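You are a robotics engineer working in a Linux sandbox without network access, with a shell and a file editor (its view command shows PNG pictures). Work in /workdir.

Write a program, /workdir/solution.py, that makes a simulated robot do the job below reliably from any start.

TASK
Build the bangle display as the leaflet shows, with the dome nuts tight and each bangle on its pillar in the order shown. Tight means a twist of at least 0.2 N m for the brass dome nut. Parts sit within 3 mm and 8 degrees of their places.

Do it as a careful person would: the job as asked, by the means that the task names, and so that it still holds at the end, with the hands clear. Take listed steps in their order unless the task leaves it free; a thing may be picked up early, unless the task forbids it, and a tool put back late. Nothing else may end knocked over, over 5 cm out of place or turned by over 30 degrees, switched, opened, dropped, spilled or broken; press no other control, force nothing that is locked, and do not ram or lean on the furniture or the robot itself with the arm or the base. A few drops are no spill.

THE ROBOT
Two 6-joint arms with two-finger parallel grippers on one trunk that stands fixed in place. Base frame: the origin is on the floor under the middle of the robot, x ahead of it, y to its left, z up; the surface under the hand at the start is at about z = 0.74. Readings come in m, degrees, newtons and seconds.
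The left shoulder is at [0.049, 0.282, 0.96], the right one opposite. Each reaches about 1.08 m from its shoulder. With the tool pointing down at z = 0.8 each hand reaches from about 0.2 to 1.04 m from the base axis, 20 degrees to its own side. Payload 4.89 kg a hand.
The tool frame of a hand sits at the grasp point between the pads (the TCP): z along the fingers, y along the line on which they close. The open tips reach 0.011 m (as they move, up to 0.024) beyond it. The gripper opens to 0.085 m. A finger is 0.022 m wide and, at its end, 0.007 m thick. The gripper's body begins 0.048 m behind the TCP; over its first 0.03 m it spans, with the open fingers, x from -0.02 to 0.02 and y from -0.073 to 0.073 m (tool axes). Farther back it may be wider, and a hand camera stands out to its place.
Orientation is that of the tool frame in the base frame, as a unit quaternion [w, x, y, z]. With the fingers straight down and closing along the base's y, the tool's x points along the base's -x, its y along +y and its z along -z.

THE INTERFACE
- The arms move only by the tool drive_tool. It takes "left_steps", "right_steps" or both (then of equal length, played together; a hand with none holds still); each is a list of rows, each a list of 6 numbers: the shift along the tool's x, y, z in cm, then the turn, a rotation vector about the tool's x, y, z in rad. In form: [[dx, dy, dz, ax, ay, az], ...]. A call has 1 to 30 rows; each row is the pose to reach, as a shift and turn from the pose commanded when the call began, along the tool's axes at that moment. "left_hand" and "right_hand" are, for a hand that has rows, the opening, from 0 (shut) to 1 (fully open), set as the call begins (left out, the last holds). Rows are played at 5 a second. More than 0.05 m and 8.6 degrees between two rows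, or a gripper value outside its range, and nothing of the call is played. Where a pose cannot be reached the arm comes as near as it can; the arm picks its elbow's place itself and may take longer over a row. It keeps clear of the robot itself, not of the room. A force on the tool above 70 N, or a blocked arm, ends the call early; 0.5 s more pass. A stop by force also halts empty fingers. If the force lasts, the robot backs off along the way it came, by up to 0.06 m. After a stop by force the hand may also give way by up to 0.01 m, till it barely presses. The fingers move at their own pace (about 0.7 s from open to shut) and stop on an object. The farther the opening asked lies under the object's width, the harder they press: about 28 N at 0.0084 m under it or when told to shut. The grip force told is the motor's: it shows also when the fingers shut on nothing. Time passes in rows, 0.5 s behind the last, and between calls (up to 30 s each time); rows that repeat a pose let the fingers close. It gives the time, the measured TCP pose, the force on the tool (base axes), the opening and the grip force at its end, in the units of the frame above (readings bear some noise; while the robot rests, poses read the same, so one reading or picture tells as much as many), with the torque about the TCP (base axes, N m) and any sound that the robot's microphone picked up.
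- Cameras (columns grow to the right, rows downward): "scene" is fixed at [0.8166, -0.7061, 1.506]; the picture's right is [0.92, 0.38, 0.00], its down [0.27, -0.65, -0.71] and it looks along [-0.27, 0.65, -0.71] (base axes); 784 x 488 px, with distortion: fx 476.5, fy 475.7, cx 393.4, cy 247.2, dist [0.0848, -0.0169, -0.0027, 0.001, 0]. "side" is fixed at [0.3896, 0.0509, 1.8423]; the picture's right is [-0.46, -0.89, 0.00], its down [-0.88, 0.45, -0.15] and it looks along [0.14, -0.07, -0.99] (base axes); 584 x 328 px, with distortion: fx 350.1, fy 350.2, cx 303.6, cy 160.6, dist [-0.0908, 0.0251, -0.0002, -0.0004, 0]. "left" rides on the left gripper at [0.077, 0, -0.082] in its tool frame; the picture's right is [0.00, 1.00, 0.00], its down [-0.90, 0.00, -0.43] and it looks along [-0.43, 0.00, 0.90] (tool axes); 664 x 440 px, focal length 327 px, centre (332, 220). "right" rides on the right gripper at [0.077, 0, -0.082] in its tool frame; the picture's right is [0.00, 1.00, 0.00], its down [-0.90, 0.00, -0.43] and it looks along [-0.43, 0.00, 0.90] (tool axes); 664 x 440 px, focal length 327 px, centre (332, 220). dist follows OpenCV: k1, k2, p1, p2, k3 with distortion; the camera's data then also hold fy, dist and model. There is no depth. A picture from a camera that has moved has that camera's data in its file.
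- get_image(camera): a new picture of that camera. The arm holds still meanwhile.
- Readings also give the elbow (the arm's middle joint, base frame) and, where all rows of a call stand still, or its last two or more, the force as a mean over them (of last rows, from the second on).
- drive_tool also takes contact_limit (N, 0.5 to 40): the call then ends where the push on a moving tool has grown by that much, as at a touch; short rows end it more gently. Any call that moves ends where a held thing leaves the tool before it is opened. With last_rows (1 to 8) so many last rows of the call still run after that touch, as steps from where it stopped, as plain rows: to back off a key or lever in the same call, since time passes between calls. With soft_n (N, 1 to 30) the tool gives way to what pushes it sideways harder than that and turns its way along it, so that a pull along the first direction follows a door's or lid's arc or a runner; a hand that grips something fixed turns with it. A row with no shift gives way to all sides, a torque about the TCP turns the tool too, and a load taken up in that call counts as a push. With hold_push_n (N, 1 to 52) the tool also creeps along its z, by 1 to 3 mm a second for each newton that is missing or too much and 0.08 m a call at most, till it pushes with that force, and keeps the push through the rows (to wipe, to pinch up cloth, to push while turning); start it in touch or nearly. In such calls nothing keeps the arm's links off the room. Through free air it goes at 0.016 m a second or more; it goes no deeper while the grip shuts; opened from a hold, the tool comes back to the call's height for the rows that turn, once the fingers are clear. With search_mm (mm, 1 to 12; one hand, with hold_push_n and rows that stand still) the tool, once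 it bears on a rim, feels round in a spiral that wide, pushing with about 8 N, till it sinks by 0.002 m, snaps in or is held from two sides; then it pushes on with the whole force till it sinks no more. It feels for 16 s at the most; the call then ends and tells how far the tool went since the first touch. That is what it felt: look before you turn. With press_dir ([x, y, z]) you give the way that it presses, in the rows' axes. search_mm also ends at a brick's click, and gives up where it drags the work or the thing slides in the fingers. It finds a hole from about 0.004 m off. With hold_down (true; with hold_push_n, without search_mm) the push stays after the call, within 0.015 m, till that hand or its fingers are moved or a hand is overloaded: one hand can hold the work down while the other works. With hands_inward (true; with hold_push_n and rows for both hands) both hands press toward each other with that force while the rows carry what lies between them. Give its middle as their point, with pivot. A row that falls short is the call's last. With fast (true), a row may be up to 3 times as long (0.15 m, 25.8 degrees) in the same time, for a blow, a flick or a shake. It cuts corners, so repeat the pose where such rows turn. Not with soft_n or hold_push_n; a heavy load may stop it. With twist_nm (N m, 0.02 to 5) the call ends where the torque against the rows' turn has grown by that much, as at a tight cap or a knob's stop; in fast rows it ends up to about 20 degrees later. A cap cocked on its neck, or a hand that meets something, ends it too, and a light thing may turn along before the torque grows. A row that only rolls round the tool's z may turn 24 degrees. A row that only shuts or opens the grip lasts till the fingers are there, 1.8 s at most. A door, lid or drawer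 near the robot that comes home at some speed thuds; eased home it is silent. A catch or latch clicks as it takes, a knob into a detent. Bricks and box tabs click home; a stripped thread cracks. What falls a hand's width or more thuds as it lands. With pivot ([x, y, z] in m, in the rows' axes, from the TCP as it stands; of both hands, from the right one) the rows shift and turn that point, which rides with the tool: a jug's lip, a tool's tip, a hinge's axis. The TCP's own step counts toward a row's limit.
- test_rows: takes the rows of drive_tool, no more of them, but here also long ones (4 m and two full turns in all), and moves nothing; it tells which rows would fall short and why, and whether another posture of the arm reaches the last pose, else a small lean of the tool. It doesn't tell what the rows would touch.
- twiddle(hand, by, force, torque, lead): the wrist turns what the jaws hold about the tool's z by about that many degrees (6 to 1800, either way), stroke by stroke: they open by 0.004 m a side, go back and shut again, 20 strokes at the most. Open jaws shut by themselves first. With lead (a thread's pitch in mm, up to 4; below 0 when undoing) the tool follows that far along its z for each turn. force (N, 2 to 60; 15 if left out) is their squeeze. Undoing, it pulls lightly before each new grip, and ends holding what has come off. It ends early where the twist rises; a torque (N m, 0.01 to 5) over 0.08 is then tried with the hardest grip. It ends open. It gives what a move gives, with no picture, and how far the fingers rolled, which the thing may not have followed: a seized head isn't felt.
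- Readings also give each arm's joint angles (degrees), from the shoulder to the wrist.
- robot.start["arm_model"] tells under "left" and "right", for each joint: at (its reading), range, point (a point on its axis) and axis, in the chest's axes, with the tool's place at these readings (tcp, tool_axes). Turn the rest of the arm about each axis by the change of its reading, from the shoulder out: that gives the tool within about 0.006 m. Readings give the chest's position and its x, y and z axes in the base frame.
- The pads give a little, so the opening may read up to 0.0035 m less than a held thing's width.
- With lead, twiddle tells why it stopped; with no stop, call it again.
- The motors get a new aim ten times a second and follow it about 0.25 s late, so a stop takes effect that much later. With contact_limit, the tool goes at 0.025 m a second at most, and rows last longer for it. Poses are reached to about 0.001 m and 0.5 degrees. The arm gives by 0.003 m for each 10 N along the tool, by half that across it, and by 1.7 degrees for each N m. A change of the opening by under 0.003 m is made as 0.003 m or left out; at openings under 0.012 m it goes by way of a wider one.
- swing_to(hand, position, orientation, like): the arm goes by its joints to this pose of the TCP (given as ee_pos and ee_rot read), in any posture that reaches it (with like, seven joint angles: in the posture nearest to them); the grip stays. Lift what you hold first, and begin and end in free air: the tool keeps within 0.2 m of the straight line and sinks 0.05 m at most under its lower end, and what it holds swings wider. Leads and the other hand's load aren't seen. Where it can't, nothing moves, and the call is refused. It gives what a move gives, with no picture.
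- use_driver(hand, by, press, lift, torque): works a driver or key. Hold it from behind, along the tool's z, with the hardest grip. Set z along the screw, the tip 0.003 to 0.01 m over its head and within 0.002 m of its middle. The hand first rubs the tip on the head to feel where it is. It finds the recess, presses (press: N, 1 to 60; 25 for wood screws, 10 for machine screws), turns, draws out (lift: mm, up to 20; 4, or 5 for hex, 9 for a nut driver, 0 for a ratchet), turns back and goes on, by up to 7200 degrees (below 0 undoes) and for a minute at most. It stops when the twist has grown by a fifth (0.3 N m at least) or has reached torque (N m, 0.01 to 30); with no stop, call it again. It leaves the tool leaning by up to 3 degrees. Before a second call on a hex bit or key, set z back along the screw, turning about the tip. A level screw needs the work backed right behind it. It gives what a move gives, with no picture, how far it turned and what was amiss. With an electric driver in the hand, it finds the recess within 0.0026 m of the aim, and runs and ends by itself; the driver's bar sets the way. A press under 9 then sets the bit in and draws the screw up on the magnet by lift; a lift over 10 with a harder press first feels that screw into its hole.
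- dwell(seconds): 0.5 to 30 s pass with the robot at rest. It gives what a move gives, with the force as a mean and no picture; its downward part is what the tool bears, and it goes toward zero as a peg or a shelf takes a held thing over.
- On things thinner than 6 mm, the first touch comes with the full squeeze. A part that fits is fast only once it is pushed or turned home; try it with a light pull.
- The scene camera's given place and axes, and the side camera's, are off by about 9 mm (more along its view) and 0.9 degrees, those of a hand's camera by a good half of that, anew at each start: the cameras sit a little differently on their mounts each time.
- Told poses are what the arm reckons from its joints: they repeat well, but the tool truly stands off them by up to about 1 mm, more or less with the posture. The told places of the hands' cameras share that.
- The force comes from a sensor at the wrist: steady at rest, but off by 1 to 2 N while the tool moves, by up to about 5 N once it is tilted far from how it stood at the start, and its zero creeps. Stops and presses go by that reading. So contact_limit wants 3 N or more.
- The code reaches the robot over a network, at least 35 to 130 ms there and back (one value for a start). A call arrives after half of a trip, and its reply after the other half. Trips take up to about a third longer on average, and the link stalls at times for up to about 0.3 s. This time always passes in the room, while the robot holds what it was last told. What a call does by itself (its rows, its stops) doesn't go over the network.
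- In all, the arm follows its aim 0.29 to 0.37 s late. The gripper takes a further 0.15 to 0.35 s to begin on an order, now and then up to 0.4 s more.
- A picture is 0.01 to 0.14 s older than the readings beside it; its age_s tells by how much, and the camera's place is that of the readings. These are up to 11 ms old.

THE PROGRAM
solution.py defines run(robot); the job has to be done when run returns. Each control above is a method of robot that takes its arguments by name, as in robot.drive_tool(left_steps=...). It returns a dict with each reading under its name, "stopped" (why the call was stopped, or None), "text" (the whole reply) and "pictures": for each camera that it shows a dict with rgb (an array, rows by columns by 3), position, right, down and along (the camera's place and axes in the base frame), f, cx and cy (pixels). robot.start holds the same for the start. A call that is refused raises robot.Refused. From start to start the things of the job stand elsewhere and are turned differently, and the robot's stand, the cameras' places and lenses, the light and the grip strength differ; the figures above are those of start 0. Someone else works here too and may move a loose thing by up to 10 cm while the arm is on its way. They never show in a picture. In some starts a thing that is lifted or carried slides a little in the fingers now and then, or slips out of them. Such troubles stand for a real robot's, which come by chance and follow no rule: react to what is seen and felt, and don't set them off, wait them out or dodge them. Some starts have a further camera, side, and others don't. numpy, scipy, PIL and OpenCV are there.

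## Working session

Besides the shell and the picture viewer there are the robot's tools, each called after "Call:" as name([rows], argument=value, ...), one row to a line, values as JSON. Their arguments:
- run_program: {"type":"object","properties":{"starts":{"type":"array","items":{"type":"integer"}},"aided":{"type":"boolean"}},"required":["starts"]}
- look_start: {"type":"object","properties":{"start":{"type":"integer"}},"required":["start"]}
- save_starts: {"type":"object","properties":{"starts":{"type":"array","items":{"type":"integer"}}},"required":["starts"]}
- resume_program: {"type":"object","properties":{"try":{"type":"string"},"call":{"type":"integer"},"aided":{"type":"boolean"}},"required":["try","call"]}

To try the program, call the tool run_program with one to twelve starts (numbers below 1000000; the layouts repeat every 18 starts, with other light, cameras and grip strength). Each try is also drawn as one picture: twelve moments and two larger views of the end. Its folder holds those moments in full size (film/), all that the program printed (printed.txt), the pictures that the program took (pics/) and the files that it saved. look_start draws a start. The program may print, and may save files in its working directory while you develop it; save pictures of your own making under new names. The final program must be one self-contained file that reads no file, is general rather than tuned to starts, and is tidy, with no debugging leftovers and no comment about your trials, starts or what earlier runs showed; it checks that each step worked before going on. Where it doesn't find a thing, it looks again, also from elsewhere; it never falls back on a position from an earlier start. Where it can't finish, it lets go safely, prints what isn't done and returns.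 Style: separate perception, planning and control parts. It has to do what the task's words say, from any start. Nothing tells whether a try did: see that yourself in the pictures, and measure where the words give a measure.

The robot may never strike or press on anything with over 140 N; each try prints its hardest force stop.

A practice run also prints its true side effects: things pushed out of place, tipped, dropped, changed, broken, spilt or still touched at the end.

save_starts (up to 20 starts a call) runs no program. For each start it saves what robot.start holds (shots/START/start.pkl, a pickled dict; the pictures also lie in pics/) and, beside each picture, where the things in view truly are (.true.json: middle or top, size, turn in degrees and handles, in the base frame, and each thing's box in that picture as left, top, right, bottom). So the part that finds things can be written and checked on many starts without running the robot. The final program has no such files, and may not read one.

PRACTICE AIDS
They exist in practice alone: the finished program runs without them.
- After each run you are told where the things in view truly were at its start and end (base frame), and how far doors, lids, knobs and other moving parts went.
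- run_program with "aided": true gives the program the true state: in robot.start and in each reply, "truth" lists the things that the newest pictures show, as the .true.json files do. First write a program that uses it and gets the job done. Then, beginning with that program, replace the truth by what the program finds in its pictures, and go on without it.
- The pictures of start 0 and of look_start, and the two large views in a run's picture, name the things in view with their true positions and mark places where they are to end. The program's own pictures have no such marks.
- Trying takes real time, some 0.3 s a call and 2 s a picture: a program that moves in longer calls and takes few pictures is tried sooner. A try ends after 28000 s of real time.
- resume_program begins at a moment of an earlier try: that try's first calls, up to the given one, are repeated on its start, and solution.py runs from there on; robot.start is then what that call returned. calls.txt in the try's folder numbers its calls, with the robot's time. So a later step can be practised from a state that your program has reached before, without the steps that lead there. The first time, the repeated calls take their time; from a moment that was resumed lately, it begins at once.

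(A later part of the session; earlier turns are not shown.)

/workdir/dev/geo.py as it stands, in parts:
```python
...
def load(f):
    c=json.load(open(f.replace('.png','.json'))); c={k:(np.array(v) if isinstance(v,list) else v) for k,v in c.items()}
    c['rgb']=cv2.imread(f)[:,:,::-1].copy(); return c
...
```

View /workdir/v/a.png

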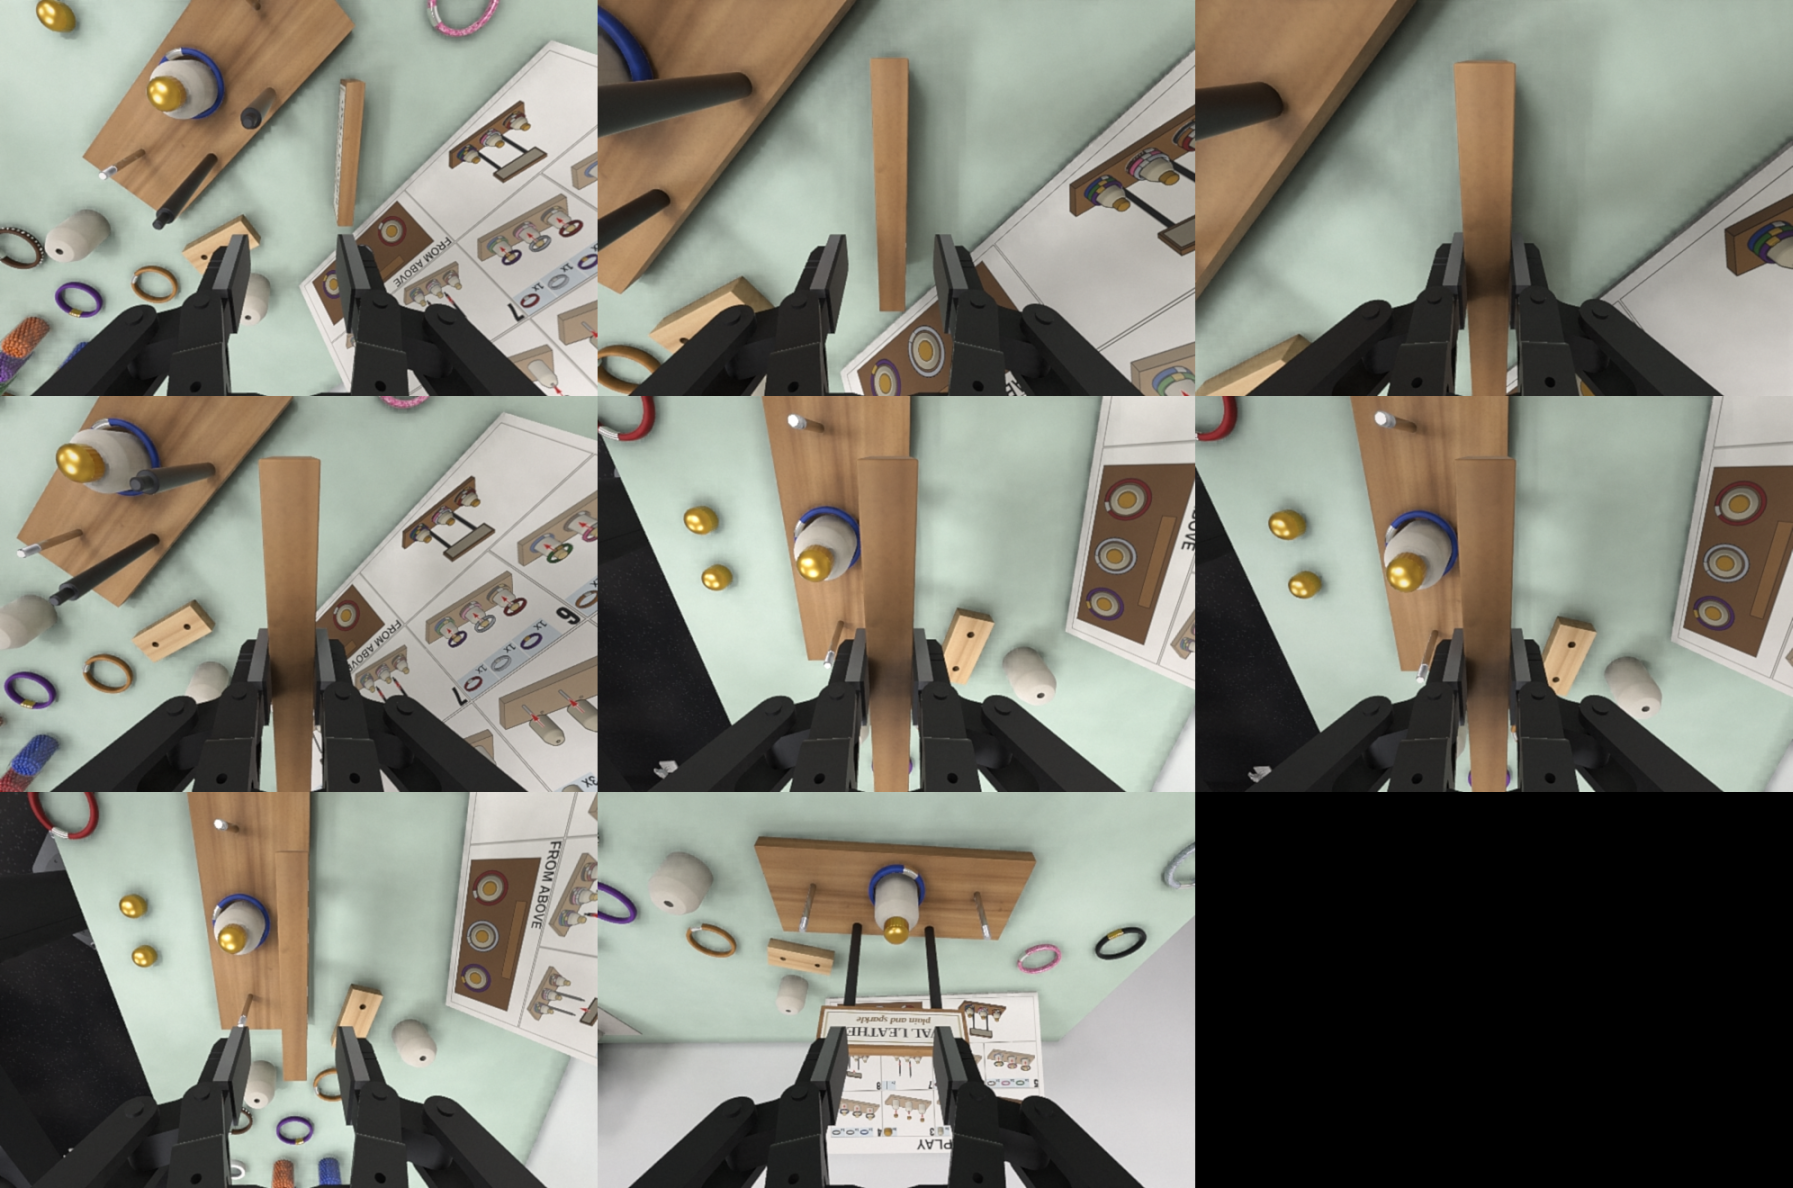

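```bash
cd /workdir; python3 - <<'E'
import pickle,json,glob,numpy as np
np.set_printoptions(precision=4,suppress=True,linewidth=170)
for s in range(18):
    st=pickle.load(open(f'shots/{s}/start.pkl','rb')); o=[]
    for side in ('left','right'):
        m=st['arm_model'][side]; P=np.array(m['point']); A=np.array(m['axis']); n=A[1]
        fl=lambda v:np.linalg.norm(v-n*(v@n))
        z=np.array(m['tool_axes'])[2]; W=P[6]+z*((P[5]-P[6])@z)
        o+=[*P[0],fl(P[3]-P[1]),fl(P[4]-P[3]),(W-P[0])@n,np.linalg.norm(W-P[5]),np.linalg.norm(W-m['tcp']),(P[4]-P[5])@n,(P[3]-P[0])@n]
    if s<3: print(np.array(o))
    T={}
    for f in glob.glob(f'shots/{s}/pics/*.true.json'):
        for t in json.load(open(f))['things']: T[(t['name'],tuple(t['centre']))]=t
    far=[(n.split()[0]+n.split()[-1][:3],round(min(np.hypot(c[0]-.06,c[1]-y) for y in(.42,-.42)),3)) for n,c in T]
    print(s,o[0:2],[f for f in far if f[1]>0.85])
E
```

```text
[ 0.06    0.42    0.      0.425   0.392  -0.134   0.1     0.2421  0.127  -0.007   0.06   -0.42    0.      0.425   0.392   0.134   0.1001  0.2421 -0.127   0.007 ]
0 [np.float64(0.06), np.float64(0.42)] []
[ 0.06    0.42    0.      0.425   0.3921 -0.134   0.1001  0.242   0.127  -0.007   0.06   -0.42    0.      0.425   0.3919  0.134   0.1     0.242  -0.127   0.007 ]
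1 [np.float64(0.06), np.float64(0.42)] []
[ 0.06    0.42    0.      0.425   0.392  -0.134   0.1     0.2421  0.127  -0.007   0.06   -0.42    0.      0.425   0.392   0.1339  0.1     0.242  -0.127   0.007 ]
2 [np.float64(0.06), np.float64(0.42)] [('creampil', np.float64(0.86))]
3 [np.float64(0.06), np.float64(0.42)] [('blackban', np.float64(0.865)), ('headersig', np.float64(0.884))]
4 [np.float64(0.06), np.float64(0.42)] [('creampil', np.float64(0.873)), ('blackban', np.float64(0.864)), ('headersig', np.float64(0.897))]
5 [np.float64(0.06), np.float64(0.42)] []
6 [np.float64(0.06), np.float64(0.42)] []
7 [np.float64(0.06), np.float64(0.42)] []
8 [np.float64(0.06), np.float64(0.42)] [('creampil', np.float64(0.855)), ('blackban', np.float64(0.871)), ('tanban', np.float64(0.909)), ('blackpos', np.float64(0.896)), ('blackpos', np.float64(0.897)), ('headersig', np.float64(0.94))]
9 [np.float64(0.06), np.float64(0.42)] []
10 [np.float64(0.06), np.float64(0.42)] [('blackban', np.float64(0.965)), ('tanban', np.float64(0.909)), ('pinkban', np.float64(0.854)), ('blackpos', np.float64(0.891)), ('blackpos', np.float64(0.864)), ('headersig', np.float64(0.907))]
11 [np.float64(0.06), np.float64(0.42)] []
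12 [np.float64(0.06), np.float64(0.42)] [('creampil', np.float64(0.921)), ('blackban', np.float64(0.912)), ('headersig', np.float64(0.903))]
13 [np.float64(0.06), np.float64(0.42)] []
14 [np.float64(0.06), np.float64(0.42)] []
15 [np.float64(0.06), np.float64(0.42)] []
16 [np.float64(0.06), np.float64(0.42)] [('blackban', np.float64(0.962)), ('headersig', np.float64(0.887))]
17 [np.float64(0.06), np.float64(0.42)] [('creampil', np.float64(0.882)), ('blackpos', np.float64(0.858)), ('blackpos', np.float64(0.861))]
```

```bash
cd /workdir; ls; ls dev runs shots/0 shots/0/pics; cat dev/lib1.py; cat dev/edge0.py; cat dev/cal1.py
```

```text
dev
pics
runs
shots
solution.py
start0
v
dev:
__pycache__
cal0.py
cal1.py
cal_s0.pkl
edge0.py
f0.py
f1.py
geo.py
lib0.py
lib1.py
m1.py
m2.py
m3.py
m4.py
montage.py
truthall.py

runs:
002_start0
003_start0
004_start0
005_start0
006_start0
007_start0
008_start0
009_start0
010_start0
011_start0

shots/0:
pics
start.pkl

shots/0/pics:
000_left.json
000_left.png
000_left.true.json
000_right.json
000_right.png
000_right.true.json
000_scene.json
000_scene.png
000_scene.true.json
000_side.json
000_side.png
000_side.true.json
from lib0 import *
np.set_printoptions(precision=4,suppress=True,linewidth=170)
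def tip(w): return 0.011+np.sqrt(0.0575**2-(0.037-(0.085-w)/2)**2)-0.044
def ori(yaw,tilt=0): return Rz(yaw)@Ry(tilt)@DOWN
class A:
    def __init__(s,robot,side):
        s.r=robot; s.side=side; s.read(robot.start)
    def read(s,r,tag=None):
        s.last=r; k=s.side
        s.p=np.array(r[k+'_ee_pos']); s.R=quat2R(r[k+'_ee_rot']); s.q=r[k+'_joint angles']
        M=s.R@DOWN.T; y=np.degrees(np.arctan2(-M[0,1],M[1,1])); g=(s.q[6]-s.q[0])*(1 if k=='left' else -1)
        s.yaw=y+360*round((g-y)/360); s.tilt=np.degrees(np.arctan2(-M[2,0],M[2,2]))
        if tag:
            std=('stopped','text','time','chest','truth','pictures','left_','right_','left j','right j')
            print(tag,'t',r['time'],'p',s.p*1000,'yaw %.1f tilt %.1f'%(s.yaw,s.tilt),'F',r[k+'_ft_force'],'T',r[k+'_ft_torque'],'w',r[k+'_opening'],r[k+'_grip_force'],r['stopped'],{a:b for a,b in r.items() if not a.startswith(std)})
        return r
    def play(s,poses,hand=None,tag=None,**kw):
        p,R=s.p,s.R
        for i in range(0,len(poses),30):
            c=poses[i:i+30]
            a={s.side+'_steps':[list(np.r_[R.T@(q-p)*100,Rot.from_matrix(R.T@Q).as_rotvec()]) for q,Q in c]}
            if hand is not None: a[s.side+'_hand']=hand/0.085
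            r=s.read(s.r.drive_tool(**a,**kw),tag)
            if r['stopped']: break
            p,R=c[-1]
        return r
    def go(s,p,yaw=None,tilt=0,step=0.045,hold=1,**kw):
        p=np.array(p,float); yaw=s.yaw if yaw is None else yaw
        n=max(np.linalg.norm(p-s.p)/step,np.hypot(yaw-s.yaw,tilt-s.tilt)/8,1e-3)
        n=int(np.ceil(n*1.5)); t=np.arange(1,n+1)/n; t=t*t*(3-2*t)
        P=[(s.p+(p-s.p)*u,ori(s.yaw+(yaw-s.yaw)*u,s.tilt+(tilt-s.tilt)*u)) for u in t]
        return s.play(P+[P[-1]]*hold,**kw)
    def stay(s,n=1,**kw): return s.play([(s.p,s.R)]*n,**kw)
    def dz(s,d,step=0.004,**kw):
        n=int(np.ceil(abs(d)/step)); return s.play([(s.p+[0,0,d*(i+1)/n],s.R) for i in range(n)],**kw)
    def pic(s): return s.r.get_image(camera=s.side)
    def dwell(s,t=0.5,tag=None): return s.read(s.r.dwell(seconds=t),tag)
def B(x,y): return (Rz(-93.74)@[x,y,0])[:2]+[0.62057,0.01915]
import pickle,sys,cv2,numpy as np
sys.path.insert(0,'/workdir/dev')
from lib0 import *
from scipy.optimize import least_squares
np.set_printoptions(precision=3,suppress=True,linewidth=150)
a=np.radians(25.5)
RC=np.array([[0,1,0],[-np.cos(a),0,-np.sin(a)],[-np.sin(a),0,np.cos(a)]]).T
PC=np.array([0.077,0,-0.082])
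class V:
    def __init__(s,c):
        s.c=c; s.rgb=c['rgb']; s.img=cv2.GaussianBlur(c['rgb'].astype(np.float32),(0,0),0.7)
        Rw=Rot.from_matrix(np.stack([c['right'],c['down'],c['along']],1)).as_matrix()
        s.Rt=Rw@RC.T; s.pt=c['position']-s.Rt@PC; s.f=c['f']; s.set(np.zeros(6))
    def set(s,x):
        s.Rm=RC@Rot.from_rotvec(x[3:6]).as_matrix(); s.pm=PC+RC@x[:3]
        s.R=s.Rt@s.Rm; s.p=s.pt+s.Rt@s.pm; s.f=s.c['f']*(1+(x[6] if len(x)>6 else 0))
    def pj(s,P):
        q=(P-s.p)@s.R; return np.array([331.5,219.5])+s.f*q[...,:2]/q[...,2:]
    def pjt(s,P):
        q=(P-s.pm)@s.Rm; return np.array([331.5,219.5])+s.f*q[...,:2]/q[...,2:]
    def ray(s,u,v): 
        d=s.R@np.array([(u-331.5)/s.f,(v-219.5)/s.f,1]); return d/np.linalg.norm(d)
    def onz(s,u,v,z):
        d=s.ray(u,v); return s.p+d*(z-s.p[2])/d[2]
def tri(obs):
    A=np.zeros((3,3)); b=np.zeros(3)
    for c,u,v in obs:
        d=c.ray(u,v); M=np.eye(3)-np.outer(d,d); A+=M; b+=M@c.p
    return np.linalg.solve(A,b)
def edges(v,uv,n,reach):
    t=np.arange(-reach-1,reach+1.01,0.5); S=(uv[:,None]+n[:,None]*t[None,:,None]).astype(np.float32)
    p=cv2.remap(v.img,S[...,0],S[...,1],cv2.INTER_CUBIC)
    g=np.linalg.norm(p[:,2:]-p[:,:-2],axis=2); tt=t[1:-1]
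    k=np.argmax((g*np.exp(-0.5*(tt/reach)**2))[:,1:-1],1)+1; i=np.arange(len(k))
    a,b,c=g[i,k-1],g[i,k],g[i,k+1]; ok=(b>=a)&(b>=c)&(b>6)
    off=tt[k]+0.25*(a-c)/np.minimum(a-2*b+c,-1e-6)
    return uv+n*off[:,None],ok
FM=np.zeros((440,664),np.uint8)
cv2.fillPoly(FM,[np.array([[180,268],[228,268],[228,350],[190,440],[0,440],[0,365],[100,365]]),np.array([[484,268],[422,268],[422,350],[450,440],[664,440],[664,365],[564,365]])],1); FM[430:]=1; FM[:4]=1; FM[:,:4]=1; FM[:,-4:]=1
def free(uv):
    u=np.clip(np.round(uv[:,0]).astype(int),0,663); w=np.clip(np.round(uv[:,1]).astype(int),0,439); return FM[w,u]==0
def outline(v,P,gap=4):
    uv=v.pj(P); h=cv2.convexHull(uv.astype(np.float32),returnPoints=False)[:,0]; j=np.roll(h,-1)
    L=np.linalg.norm(uv[j]-uv[h],axis=1); c=np.r_[0,np.cumsum(L)]; s=np.arange(gap/2,c[-1],gap); k=np.searchsorted(c,s)-1; w=(s-c[k])/L[k]
    d=(uv[j]-uv[h])[k]/L[k,None]; n=np.c_[d[:,1],-d[:,0]]
    return h[k],j[k],w[:,None],n
def box(l,w,z0,z1): return np.array([[a*l/2,b*w/2,z] for a in(-1,1) for b in(-1,1) for z in(z0,z1)])
def place(P,x,y,yaw,z=0): return P@Rz(yaw).T+[x,y,z]
def show(v,pts,S=2):
    im=cv2.resize(v.rgb[:,:,::-1],None,fx=S,fy=S,interpolation=cv2.INTER_CUBIC)
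    for p in pts: cv2.circle(im,(int((p[0]+.5)*S),int((p[1]+.5)*S)),1,(0,0,255),-1)
    return im
from edge0 import *
log=pickle.load(open('runs/005_start0/log.pkl','rb'))
out={}
for side,idx in (('left',range(12)),('right',range(14,24))):
  views=[V(log[i]['pictures'][side]) for i in idx]
  for freef in (1,0):
    x=np.r_[np.zeros(7),0.62,0.019,-93,0.31,0.125,0.744,0.764]
    cloud=lambda x: place(box(x[10],x[11],x[12],x[13]),*x[7:10])
    for reach in (14,8,4,2,2):
        obs=[]
        for v in views:
            v.set(x[:7]); P=cloud(x)
            if ((P-v.p)@v.R[:,2]).min()<0.05: continue
            i,j,w,n=outline(v,P); uv=v.pj(P[i]*(1-w)+P[j]*w); ok=free(uv)
            e,o=edges(v,uv,n,reach); ok&=o; obs.append((v,i[ok],j[ok],w[ok],n[ok],e[ok]))
        def res(x):
            P=cloud(x); r=[]
            for v,i,j,w,n,e in obs:
                v.set(x[:7]); r.append(((v.pj(P[i]*(1-w)+P[j]*w)-e)*n).sum(1))
            return np.r_[np.concatenate(r),(x[10]-.31)*1e4,(x[11]-.125)*1e4,(x[13]-x[12]-.02)*1e4,x[6]*(10 if freef else 1e5)]
        r=least_squares(res,x,loss='cauchy',f_scale=reach/5,x_scale=np.r_[[1e-3]*9,.1,[1e-3]*4]); x=r.x
    print(side,x[:3]*1000,np.degrees(x[3:6]),x[6],x[7:9]*1000,x[9],x[10:]*1000,np.median(abs(r.fun)))
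  out[side]=x[:6]
  for v,i,j,w,n,e in obs:
      P=cloud(x); v.set(x[:7]); rr=((v.pj(P[i]*(1-w)+P[j]*w)-e)*n).sum(1)
      g=least_squares(lambda d:rr+n@d[:2]+d[2],np.zeros(3),loss='cauchy',f_scale=.3); print('  ',len(rr),np.median(abs(rr)).round(2),g.x,np.median(abs(g.fun)).round(2))
pickle.dump(out,open('dev/cal_s0.pkl','wb'))
```

```bash
cd /workdir; cat solution.py; cat dev/geo.py; cat dev/montage.py; cat dev/m4.py; python3 -c "
import pickle
s=pickle.load(open('shots/0/start.pkl','rb'))
for k,v in s.items():
    if k=='pictures':
        for c,d in v.items(): print(c,{a:(b if a!='rgb' else b.shape) for a,b in d.items()})
    else: print(k,v)
"; cat shots/0/pics/*scene*.true.json | head -c 6000
```

```text
import sys; sys.path.insert(0,'/workdir/dev')
from lib1 import *
def run(robot):
    L=A(robot,'left'); R=A(robot,'right'); T=0.742
    g=[0.7775,0.0726]; y=-48.89
    L.go([0.72,0.05,1.0],y,hand=0.04); L.pic(); L.go([*g,0.97],y); L.go([*g,0.85],y,tag='over'); L.pic(); L.go([*g,0.792],y,step=0.02,tag='down')
    L.stay(hand=0.0,tag='grip'); L.pic(); L.dz(0.2,step=0.03,tag='lift'); L.pic()
    h=B(0,0.046); y=-93.74
    L.go([*h,0.99],y); L.go([*h,0.968],y,tag='over'); L.pic()
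    L.dz(-0.03,step=0.002,contact_limit=5,tag='ins'); L.pic()
    L.stay(hand=0.04,tag='open'); L.dz(0.08,step=0.03); L.pic()
    for yaw,dx in ((0,-0.28),(170,0.2)):
        Tt=ori(yaw,-30); L.go([0.6,0.02,1.08],yaw,0); L.go(np.array([h[0]+dx,h[1],1.06])-Tt@[0.077,0,-0.082],yaw,-30,tag='view'); L.pic()
        break
import json, numpy as np, cv2
def load(f):
    c=json.load(open(f.replace('.png','.json'))); c={k:(np.array(v) if isinstance(v,list) else v) for k,v in c.items()}
    c['rgb']=cv2.imread(f)[:,:,::-1].copy(); return c
def ray(c,u,v):
    d=c['right']*(u-c['cx'])/c['f']+c['down']*(v-c['cy'])/c['f']+c['along']; return d/np.linalg.norm(d)
def tri(obs):
    A=np.zeros((3,3)); b=np.zeros(3)
    for c,u,v in obs:
        d=ray(c,u,v); M=np.eye(3)-np.outer(d,d); A+=M; b+=M@c['position']
    return np.linalg.solve(A,b)
def onz(c,u,v,z):
    d=ray(c,u,v); return c['position']+d*(z-c['position'][2])/d[2]
def proj(c,P):
    P=np.asarray(P,float)-c['position']; z=P@c['along']
    return np.stack([c['cx']+c['f']*(P@c['right'])/z, c['cy']+c['f']*(P@c['down'])/z],-1)
import sys, cv2, numpy as np
def montage(files, cols, out, scale=1.0):
    ims=[cv2.imread(f) if isinstance(f,str) else f for f in files]
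    h=max(i.shape[0] for i in ims); w=max(i.shape[1] for i in ims)
    rows=(len(ims)+cols-1)//cols
    M=np.zeros((rows*h,cols*w,3),np.uint8)
    for k,i in enumerate(ims):
        r,c=divmod(k,cols); M[r*h:r*h+i.shape[0],c*w:c*w+i.shape[1]]=i
    if scale!=1: M=cv2.resize(M,None,fx=scale,fy=scale,interpolation=cv2.INTER_AREA if scale<1 else cv2.INTER_CUBIC)
    cv2.imwrite(out,M)
if __name__=='__main__':
    montage(sys.argv[4:],int(sys.argv[1]),sys.argv[3],float(sys.argv[2]))
from m2 import *
for c in ((752,-109),(735,-160)):
    fit(lambda x:(lathe([(x[2],x[3]),(x[2],x[4])])+[x[0],x[1],740])/1000,[*c,7,20,156],vs[:11],name='post')
stopped None
text time: 0.0
left_ee_pos: [0.555, 0.2442, 1.0824]
left_ee_rot: [0.001, 0.0, 1.0, 0.0]
left_ft_force: [0.0, 0.0, 0.0]
left_ft_torque: [0.0, 0.0, 0.0]
left_opening: 0.0852
left_grip_force: 0.2
left_joint angles: [4.8, 2.7, 0.0, 96.1, 98.9, 90.0, 4.8]
left_elbow: [0.0791, 0.4111, 1.385]
right_ee_pos: [0.6086, -0.1719, 1.0754]
right_ee_rot: [0.0, 0.0, 1.0, -0.001]
right_ft_force: [0.0, 0.0, 0.0]
right_ft_torque: [0.0, 0.0, 0.0]
right_opening: 0.0852
right_grip_force: 0.1
right_joint angles: [11.5, 13.5, 0.0, 84.7, 98.2, 90.1, 11.5]
right_elbow: [0.1559, -0.3929, 1.3732]
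chest position: [0.0, -0.0, 0.9602]
chest axes: [[1.0, -0.0002, 0.0], [0.0002, 1.0, 0.0], [0.0, 0.0, 1.0]]
time 0.0
left_ee_pos [0.555, 0.2442, 1.0824]
left_ee_rot [0.001, 0.0, 1.0, 0.0]
left_ft_force [0.0, 0.0, 0.0]
left_ft_torque [0.0, 0.0, 0.0]
left_opening 0.0852
left_grip_force 0.2
left_joint angles [4.8, 2.7, 0.0, 96.1, 98.9, 90.0, 4.8]
left_elbow [0.0791, 0.4111, 1.385]
right_ee_pos [0.6086, -0.1719, 1.0754]
right_ee_rot [0.0, 0.0, 1.0, -0.001]
right_ft_force [0.0, 0.0, 0.0]
right_ft_torque [0.0, 0.0, 0.0]
right_opening 0.0852
right_grip_force 0.1
right_joint angles [11.5, 13.5, 0.0, 84.7, 98.2, 90.1, 11.5]
right_elbow [0.1559, -0.3929, 1.3732]
chest position [0.0, -0.0, 0.9602]
chest axes [[1.0, -0.0002, 0.0], [0.0002, 1.0, 0.0], [0.0, 0.0, 1.0]]
scene {'position': array([ 0.8166, -0.7061,  1.506 ]), 'right': array([0.9236, 0.3835, 0.    ]), 'down': array([ 0.2714, -0.6536, -0.7065]), 'along': array([-0.2709,  0.6525, -0.7077]), 'f': 476.5, 'cx': 393.4, 'cy': 247.2, 'fy': 475.7, 'dist': array([ 0.0848, -0.0169, -0.0027,  0.001 ,  0.    ]), 'model': 'radial', 'age_s': 0.082, 'rgb': (488, 784, 3)}
right {'position': array([ 0.5308, -0.172 ,  1.1571]), 'right': array([ 0.0011,  1.    , -0.0024]), 'down': array([ 0.9023, -0.    ,  0.431 ]), 'along': array([ 0.431 , -0.0025, -0.9023]), 'f': 326.6, 'cx': 332.0, 'cy': 220.0, 'age_s': 0.043, 'rgb': (440, 664, 3)}
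left {'position': array([0.4781, 0.2447, 1.1644]), 'right': array([ 5.e-04,  1.e+00, -6.e-04]), 'down': array([ 9.019e-01, -2.000e-04,  4.318e-01]), 'along': array([ 4.318e-01, -7.000e-04, -9.019e-01]), 'f': 326.6, 'cx': 332.0, 'cy': 220.0, 'age_s': 0.031, 'rgb': (440, 664, 3)}
side {'position': array([0.3896, 0.0509, 1.8423]), 'right': array([-0.4579, -0.889 ,  0.    ]), 'down': array([-0.8783,  0.4524, -0.1547]), 'along': array([ 0.1375, -0.0708, -0.988 ]), 'f': 350.1, 'cx': 303.6, 'cy': 160.6, 'fy': 350.2, 'dist': array([-0.0908,  0.0251, -0.0002, -0.0004,  0.    ]), 'model': 'radial', 'age_s': 0.057, 'rgb': (328, 584, 3)}
arm_model {'left': {'at': [4.76, 2.7, 0.0, 96.13, 98.92, 90.0, 4.81], 'range': [[-170.0, 170.0], [-95.0, 112.0], [0.0, 0.0], [2.0, 164.0], [-66.0, 273.0], [-170.0, 170.0], [-175.0, 175.0]], 'point': [[0.06, 0.42, 0.0], [0.0485, 0.2825, 0.0], [0.0485, 0.2825, 0.0], [0.0794, 0.4114, 0.4245], [0.4654, 0.3792, 0.3643], [0.4549, 0.2526, 0.3643], [0.5547, 0.2443, 0.2645]], 'axis': [[0.0, 0.0, -1.0], [0.083, 0.9965, 0.0], [0.0, 0.0, 0.0], [0.083, 0.9965, 0.0], [-0.083, -0.9965, 0.0], [0.9965, -0.083, 0.0015], [-0.0015, 0.0001, 1.0]], 'slides': [False, False, False, False, False, False, False], 'tcp': [0.5549, 0.2443, 0.1224], 'tool_axes': [[-1.0, -0.0009, -0.0015], [-0.0009, 1.0, -0.0001], [0.0015, -0.0001, -1.0]]}, 'right': {'at': [11.54, 13.49, 0.0, 84.66, 98.16, 90.12, 11.53], 'range': [[-170.0, 170.0], [-95.0, 112.0], [0.0, 0.0], [2.0, 164.0], [-66.0, 273.0], [-170.0, 170.0], [-175.0, 175.0]], 'point': [[0.06, -0.42, 0.0], [0.0324, -0.2848, 0.0], [0.0324, -0.2848, 0.0], [0.1558, -0.3933, 0.4133], [0.536, -0.3156, 0.3577], [0.5105, -0.1912, 0.3577], [0.6086, -0.1714, 0.2577]], 'axis': [[0.0, 0.0, 1.0], [-0.2001, 0.9798, 0.0], [0.0, 0.0, 0.0], [-0.2001,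 0.9798, 0.0], [0.2001, -0.9798, 0.0], [-0.9798, -0.2001, 0.0], [0.0004, -0.002, -1.0]], 'slides': [False, False, False, False, False, False, False], 'tcp': [0.6086, -0.1717, 0.1156], 'tool_axes': [[-1.0, -0.0003, -0.0004], [-0.0003, 1.0, -0.002], [0.0004, -0.002, -1.0]]}}
{"time_s": 0.0, "things": [{"name": "oak display base", "centre": [0.62, 0.019, 0.789], "size": [0.31, 0.125, 0.098], "yaw": -93.0, "tilt": 0, "foot_top_z": [0.74, 0.838], "box": [385, 198, 493, 321]}, {"name": "cream velvet pillar", "centre": [0.485, -0.192, 0.771], "size": [0.05, 0.05, 0.062], "yaw": -142.0, "tilt": 0, "foot_top_z": [0.74, 0.802], "box": [329, 285, 356, 320]}, {"name": "cream velvet pillar", "centre": [0.592, -0.232, 0.771], "size": [0.05, 0.05, 0.062], "yaw": -173.0, "tilt": 0, "foot_top_z": [0.74, 0.802], "box": [370, 317, 397, 355]}, {"name": "cream velvet pillar", "centre": [0.826, -0.171, 0.771], "size": [0.05, 0.05, 0.062], "yaw": -76.0, "tilt": 0, "foot_top_z": [0.74, 0.802], "box": [502, 334, 535, 373]}, {"name": "black display bangle", "centre": [0.718, 0.373, 0.745], "size": [0.068, 0.068, 0.011], "yaw": -136.0, "tilt": 0, "foot_top_z": [0.74, 0.751], "box": [508, 172, 535, 190]}, {"name": "tan display bangle", "centre": [0.71, -0.265, 0.745], "size": [0.068, 0.068, 0.011], "yaw": -170.0, "tilt": 0, "foot_top_z": [0.74, 0.751], "box": [418, 361, 458, 398]}, {"name": "red display bangle", "centre": [0.426, 0.157, 0.745], "size": [0.068, 0.068, 0.011], "yaw": -115.0, "tilt": 0, "foot_top_z": [0.74, 0.751], "box": [373, 193, 390, 211]}, {"name": "brown studded display bangle", "centre": [0.529, -0.335, 0.745], "size": [0.068, 0.068, 0.011], "yaw": -123.0, "tilt": 0, "foot_top_z": [0.74, 0.751], "box": [308, 358, 349, 395]}, {"name": "pink glitter display bangle", "centre": [0.755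, 0.26, 0.745], "size": [0.068, 0.068, 0.011], "yaw": -108.0, "tilt": 0, "foot_top_z": [0.74, 0.751], "box": [512, 200, 541, 220]}, {"name": "silver glitter display bangle", "centre": [0.578, 0.382, 0.745], "size": [0.068, 0.068, 0.011], "yaw": 6.0, "tilt": 0, "foot_top_z": [0.74, 0.751], "box": [458, 159, 484, 176]}, {"name": "blue display bangle", "centre": [0.576, 0.261, 0.745], "size": [0.068, 0.068, 0.011], "yaw": -149.0, "tilt": 0, "foot_top_z": [0.74, 0.751], "box": [443, 183, 470, 202]}, {"name": "green display bangle", "centre": [0.444, 0.397, 0.745], "size": [0.068, 0.068, 0.011], "yaw": 158.0, "tilt": 0, "foot_top_z": [0.74, 0.751], "box": [428, 148, 439, 162]}, {"name": "purple display bangle", "centre": [0.636, -0.37, 0.745], "size": [0.068, 0.068, 0.011], "yaw": -75.0, "tilt": 0, "foot_top_z": [0.74, 0.751], "box": [354, 396, 396, 438]}, {"name": "black sign post", "centre": [0.752, -0.109, 0.827], "size": [0.014, 0.014, 0.163], "yaw": -108.0, "tilt": 0, "foot_top_z": [0.746, 0.909], "box": [482, 262, 500, 319]}, {"name": "black sign post", "centre": [0.735, -0.16, 0.827], "size": [0.014, 0.014, 0.163], "yaw": -108.0, "tilt": 0, "foot_top_z": [0.746, 0.909], "box": [466, 280, 483, 337]}, {"name": "header sign", "centre": [0.777, 0.073, 0.765], "size": [0.16, 0.018, 0.05], "yaw": 131.0, "tilt": 0, "foot_top_z": [0.74, 0.79], "box": [497, 224, 546, 292]}]}
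```

View /workdir/start0/pics/000_scene.png

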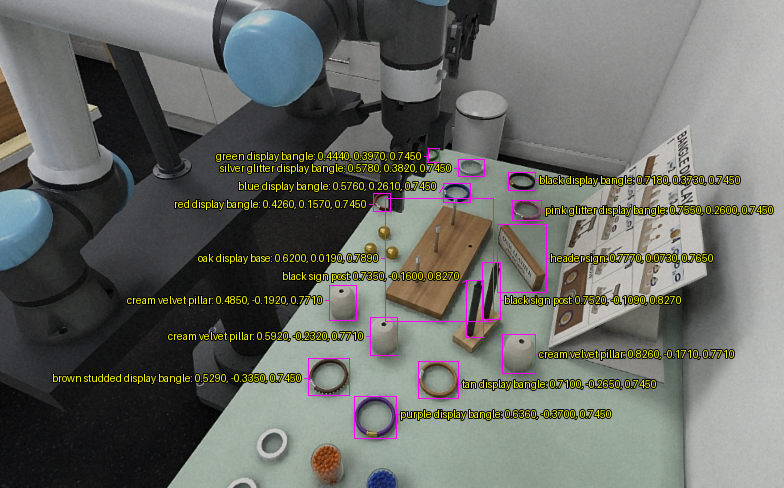

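```bash
cd /workdir; python3 dev/montage.py 3 0.75 v/a.png shots/{1,2,3,4,5,6,7,8,10}/pics/000_scene.png; python3 dev/montage.py 3 0.8 v/b.png shots/{1,2,3,4,5,6,7,8,10}/pics/000_left.png; ls runs/010_start0 runs/010_start0/pics | head -80; cat dev/lib0.py; cat dev/truthall.py
```

```text
runs/010_start0:
calls.txt
film
film.png
pics
printed.txt
solution.py

runs/010_start0/pics:
063_left.json
063_left.png
065_left.json
065_left.png
070_left.json
070_left.png
072_left.json
072_left.png
074_left.json
074_left.png
076_left.json
076_left.png
080_left.json
080_left.png
086_left.json
086_left.png
089_left.json
089_left.png
091_left.json
091_left.png
094_left.json
094_left.png
099_left.json
099_left.png
105_left.json
105_left.png
109_left.json
109_left.png
111_left.json
111_left.png
114_left.json
114_left.png
117_left.json
117_left.png
import numpy as np, cv2, pickle
from scipy.spatial.transform import Rotation as Rot
def quat2R(q): return Rot.from_quat([q[1],q[2],q[3],q[0]]).as_matrix()
DOWN=np.array([[-1,0,0],[0,1,0],[0,0,-1.]])
def Rz(d): return Rot.from_euler('z',d,degrees=True).as_matrix()
def Ry(d): return Rot.from_euler('y',d,degrees=True).as_matrix()
def Rx(d): return Rot.from_euler('x',d,degrees=True).as_matrix()
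class Arm:
    def __init__(s,robot,side):
        s.r=robot; s.side=side; s.last=robot.start; s.sync()
    def sync(s):
        s.p=np.array(s.last[s.side+'_ee_pos'],float); s.R=quat2R(s.last[s.side+'_ee_rot'])
    def rows(s,p,R,step=0.04,rstep=8):
        d=s.R.T@(np.array(p)-s.p); rv=Rot.from_matrix(s.R.T@R).as_rotvec()
        n=max(1,int(np.ceil(np.linalg.norm(d)/step)),int(np.ceil(np.degrees(np.linalg.norm(rv))/rstep)))
        return n,d,rv
    def go(s,p,R=None,step=0.04,hand=None,hold=0,**kw):
        R=s.R if R is None else R
        while True:
            n,d,rv=s.rows(p,R,step)
            m=min(n,30-hold)
            rows=[list(np.r_[d*100*(i+1)/n,rv*(i+1)/n]) for i in range(m)]
            if m==n: rows+= [rows[-1]]*hold
            a={s.side+'_steps':rows}
            if hand is not None: a[s.side+'_hand']=hand
            s.last=s.r.drive_tool(**a,**kw)
            if s.last['stopped']:
                s.sync(); return s.last
            s.p=s.p+s.R@d*m/n; s.R=s.R@Rot.from_rotvec(rv*m/n).as_matrix()
            if m==n: return s.last
    def pic(s,cam=None):
        cam=cam or s.side
        x=s.r.get_image(camera=cam); s.last={**s.last,**x}; s.keys=list(x); return x['pictures'][cam]
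    def campose(s,c,R):
        return np.array(c)-R@np.array([0.077,0,-0.082]),R
import json,glob,pickle,numpy as np
for s in range(18):
    T={}
    for f in glob.glob(f'shots/{s}/pics/*.true.json'):
        for t in json.load(open(f))['things']:
            T[(t['name'],tuple(t['centre']))]=t
    st=pickle.load(open(f'shots/{s}/start.pkl','rb'))
    print(s, 'L',st['left_ee_pos'],'R',st['right_ee_pos'],'chest',st['chest position'], list(st['pictures']))
    o=[]
    for (n,c),t in sorted(T.items()):
        nm=n.replace(' display bangle','').replace('cream velvet ','').replace('black sign ','').replace('oak display ','').split()[0]
        o.append(f"{nm}({c[0]:.2f},{c[1]:.2f}"+(f",{t['yaw']:.0f}" if nm in('base','header','post') else '')+(f",z{t['foot_top_z'][0]}" if nm=='base' else '')+")")
    print('   ',' '.join(o))
```

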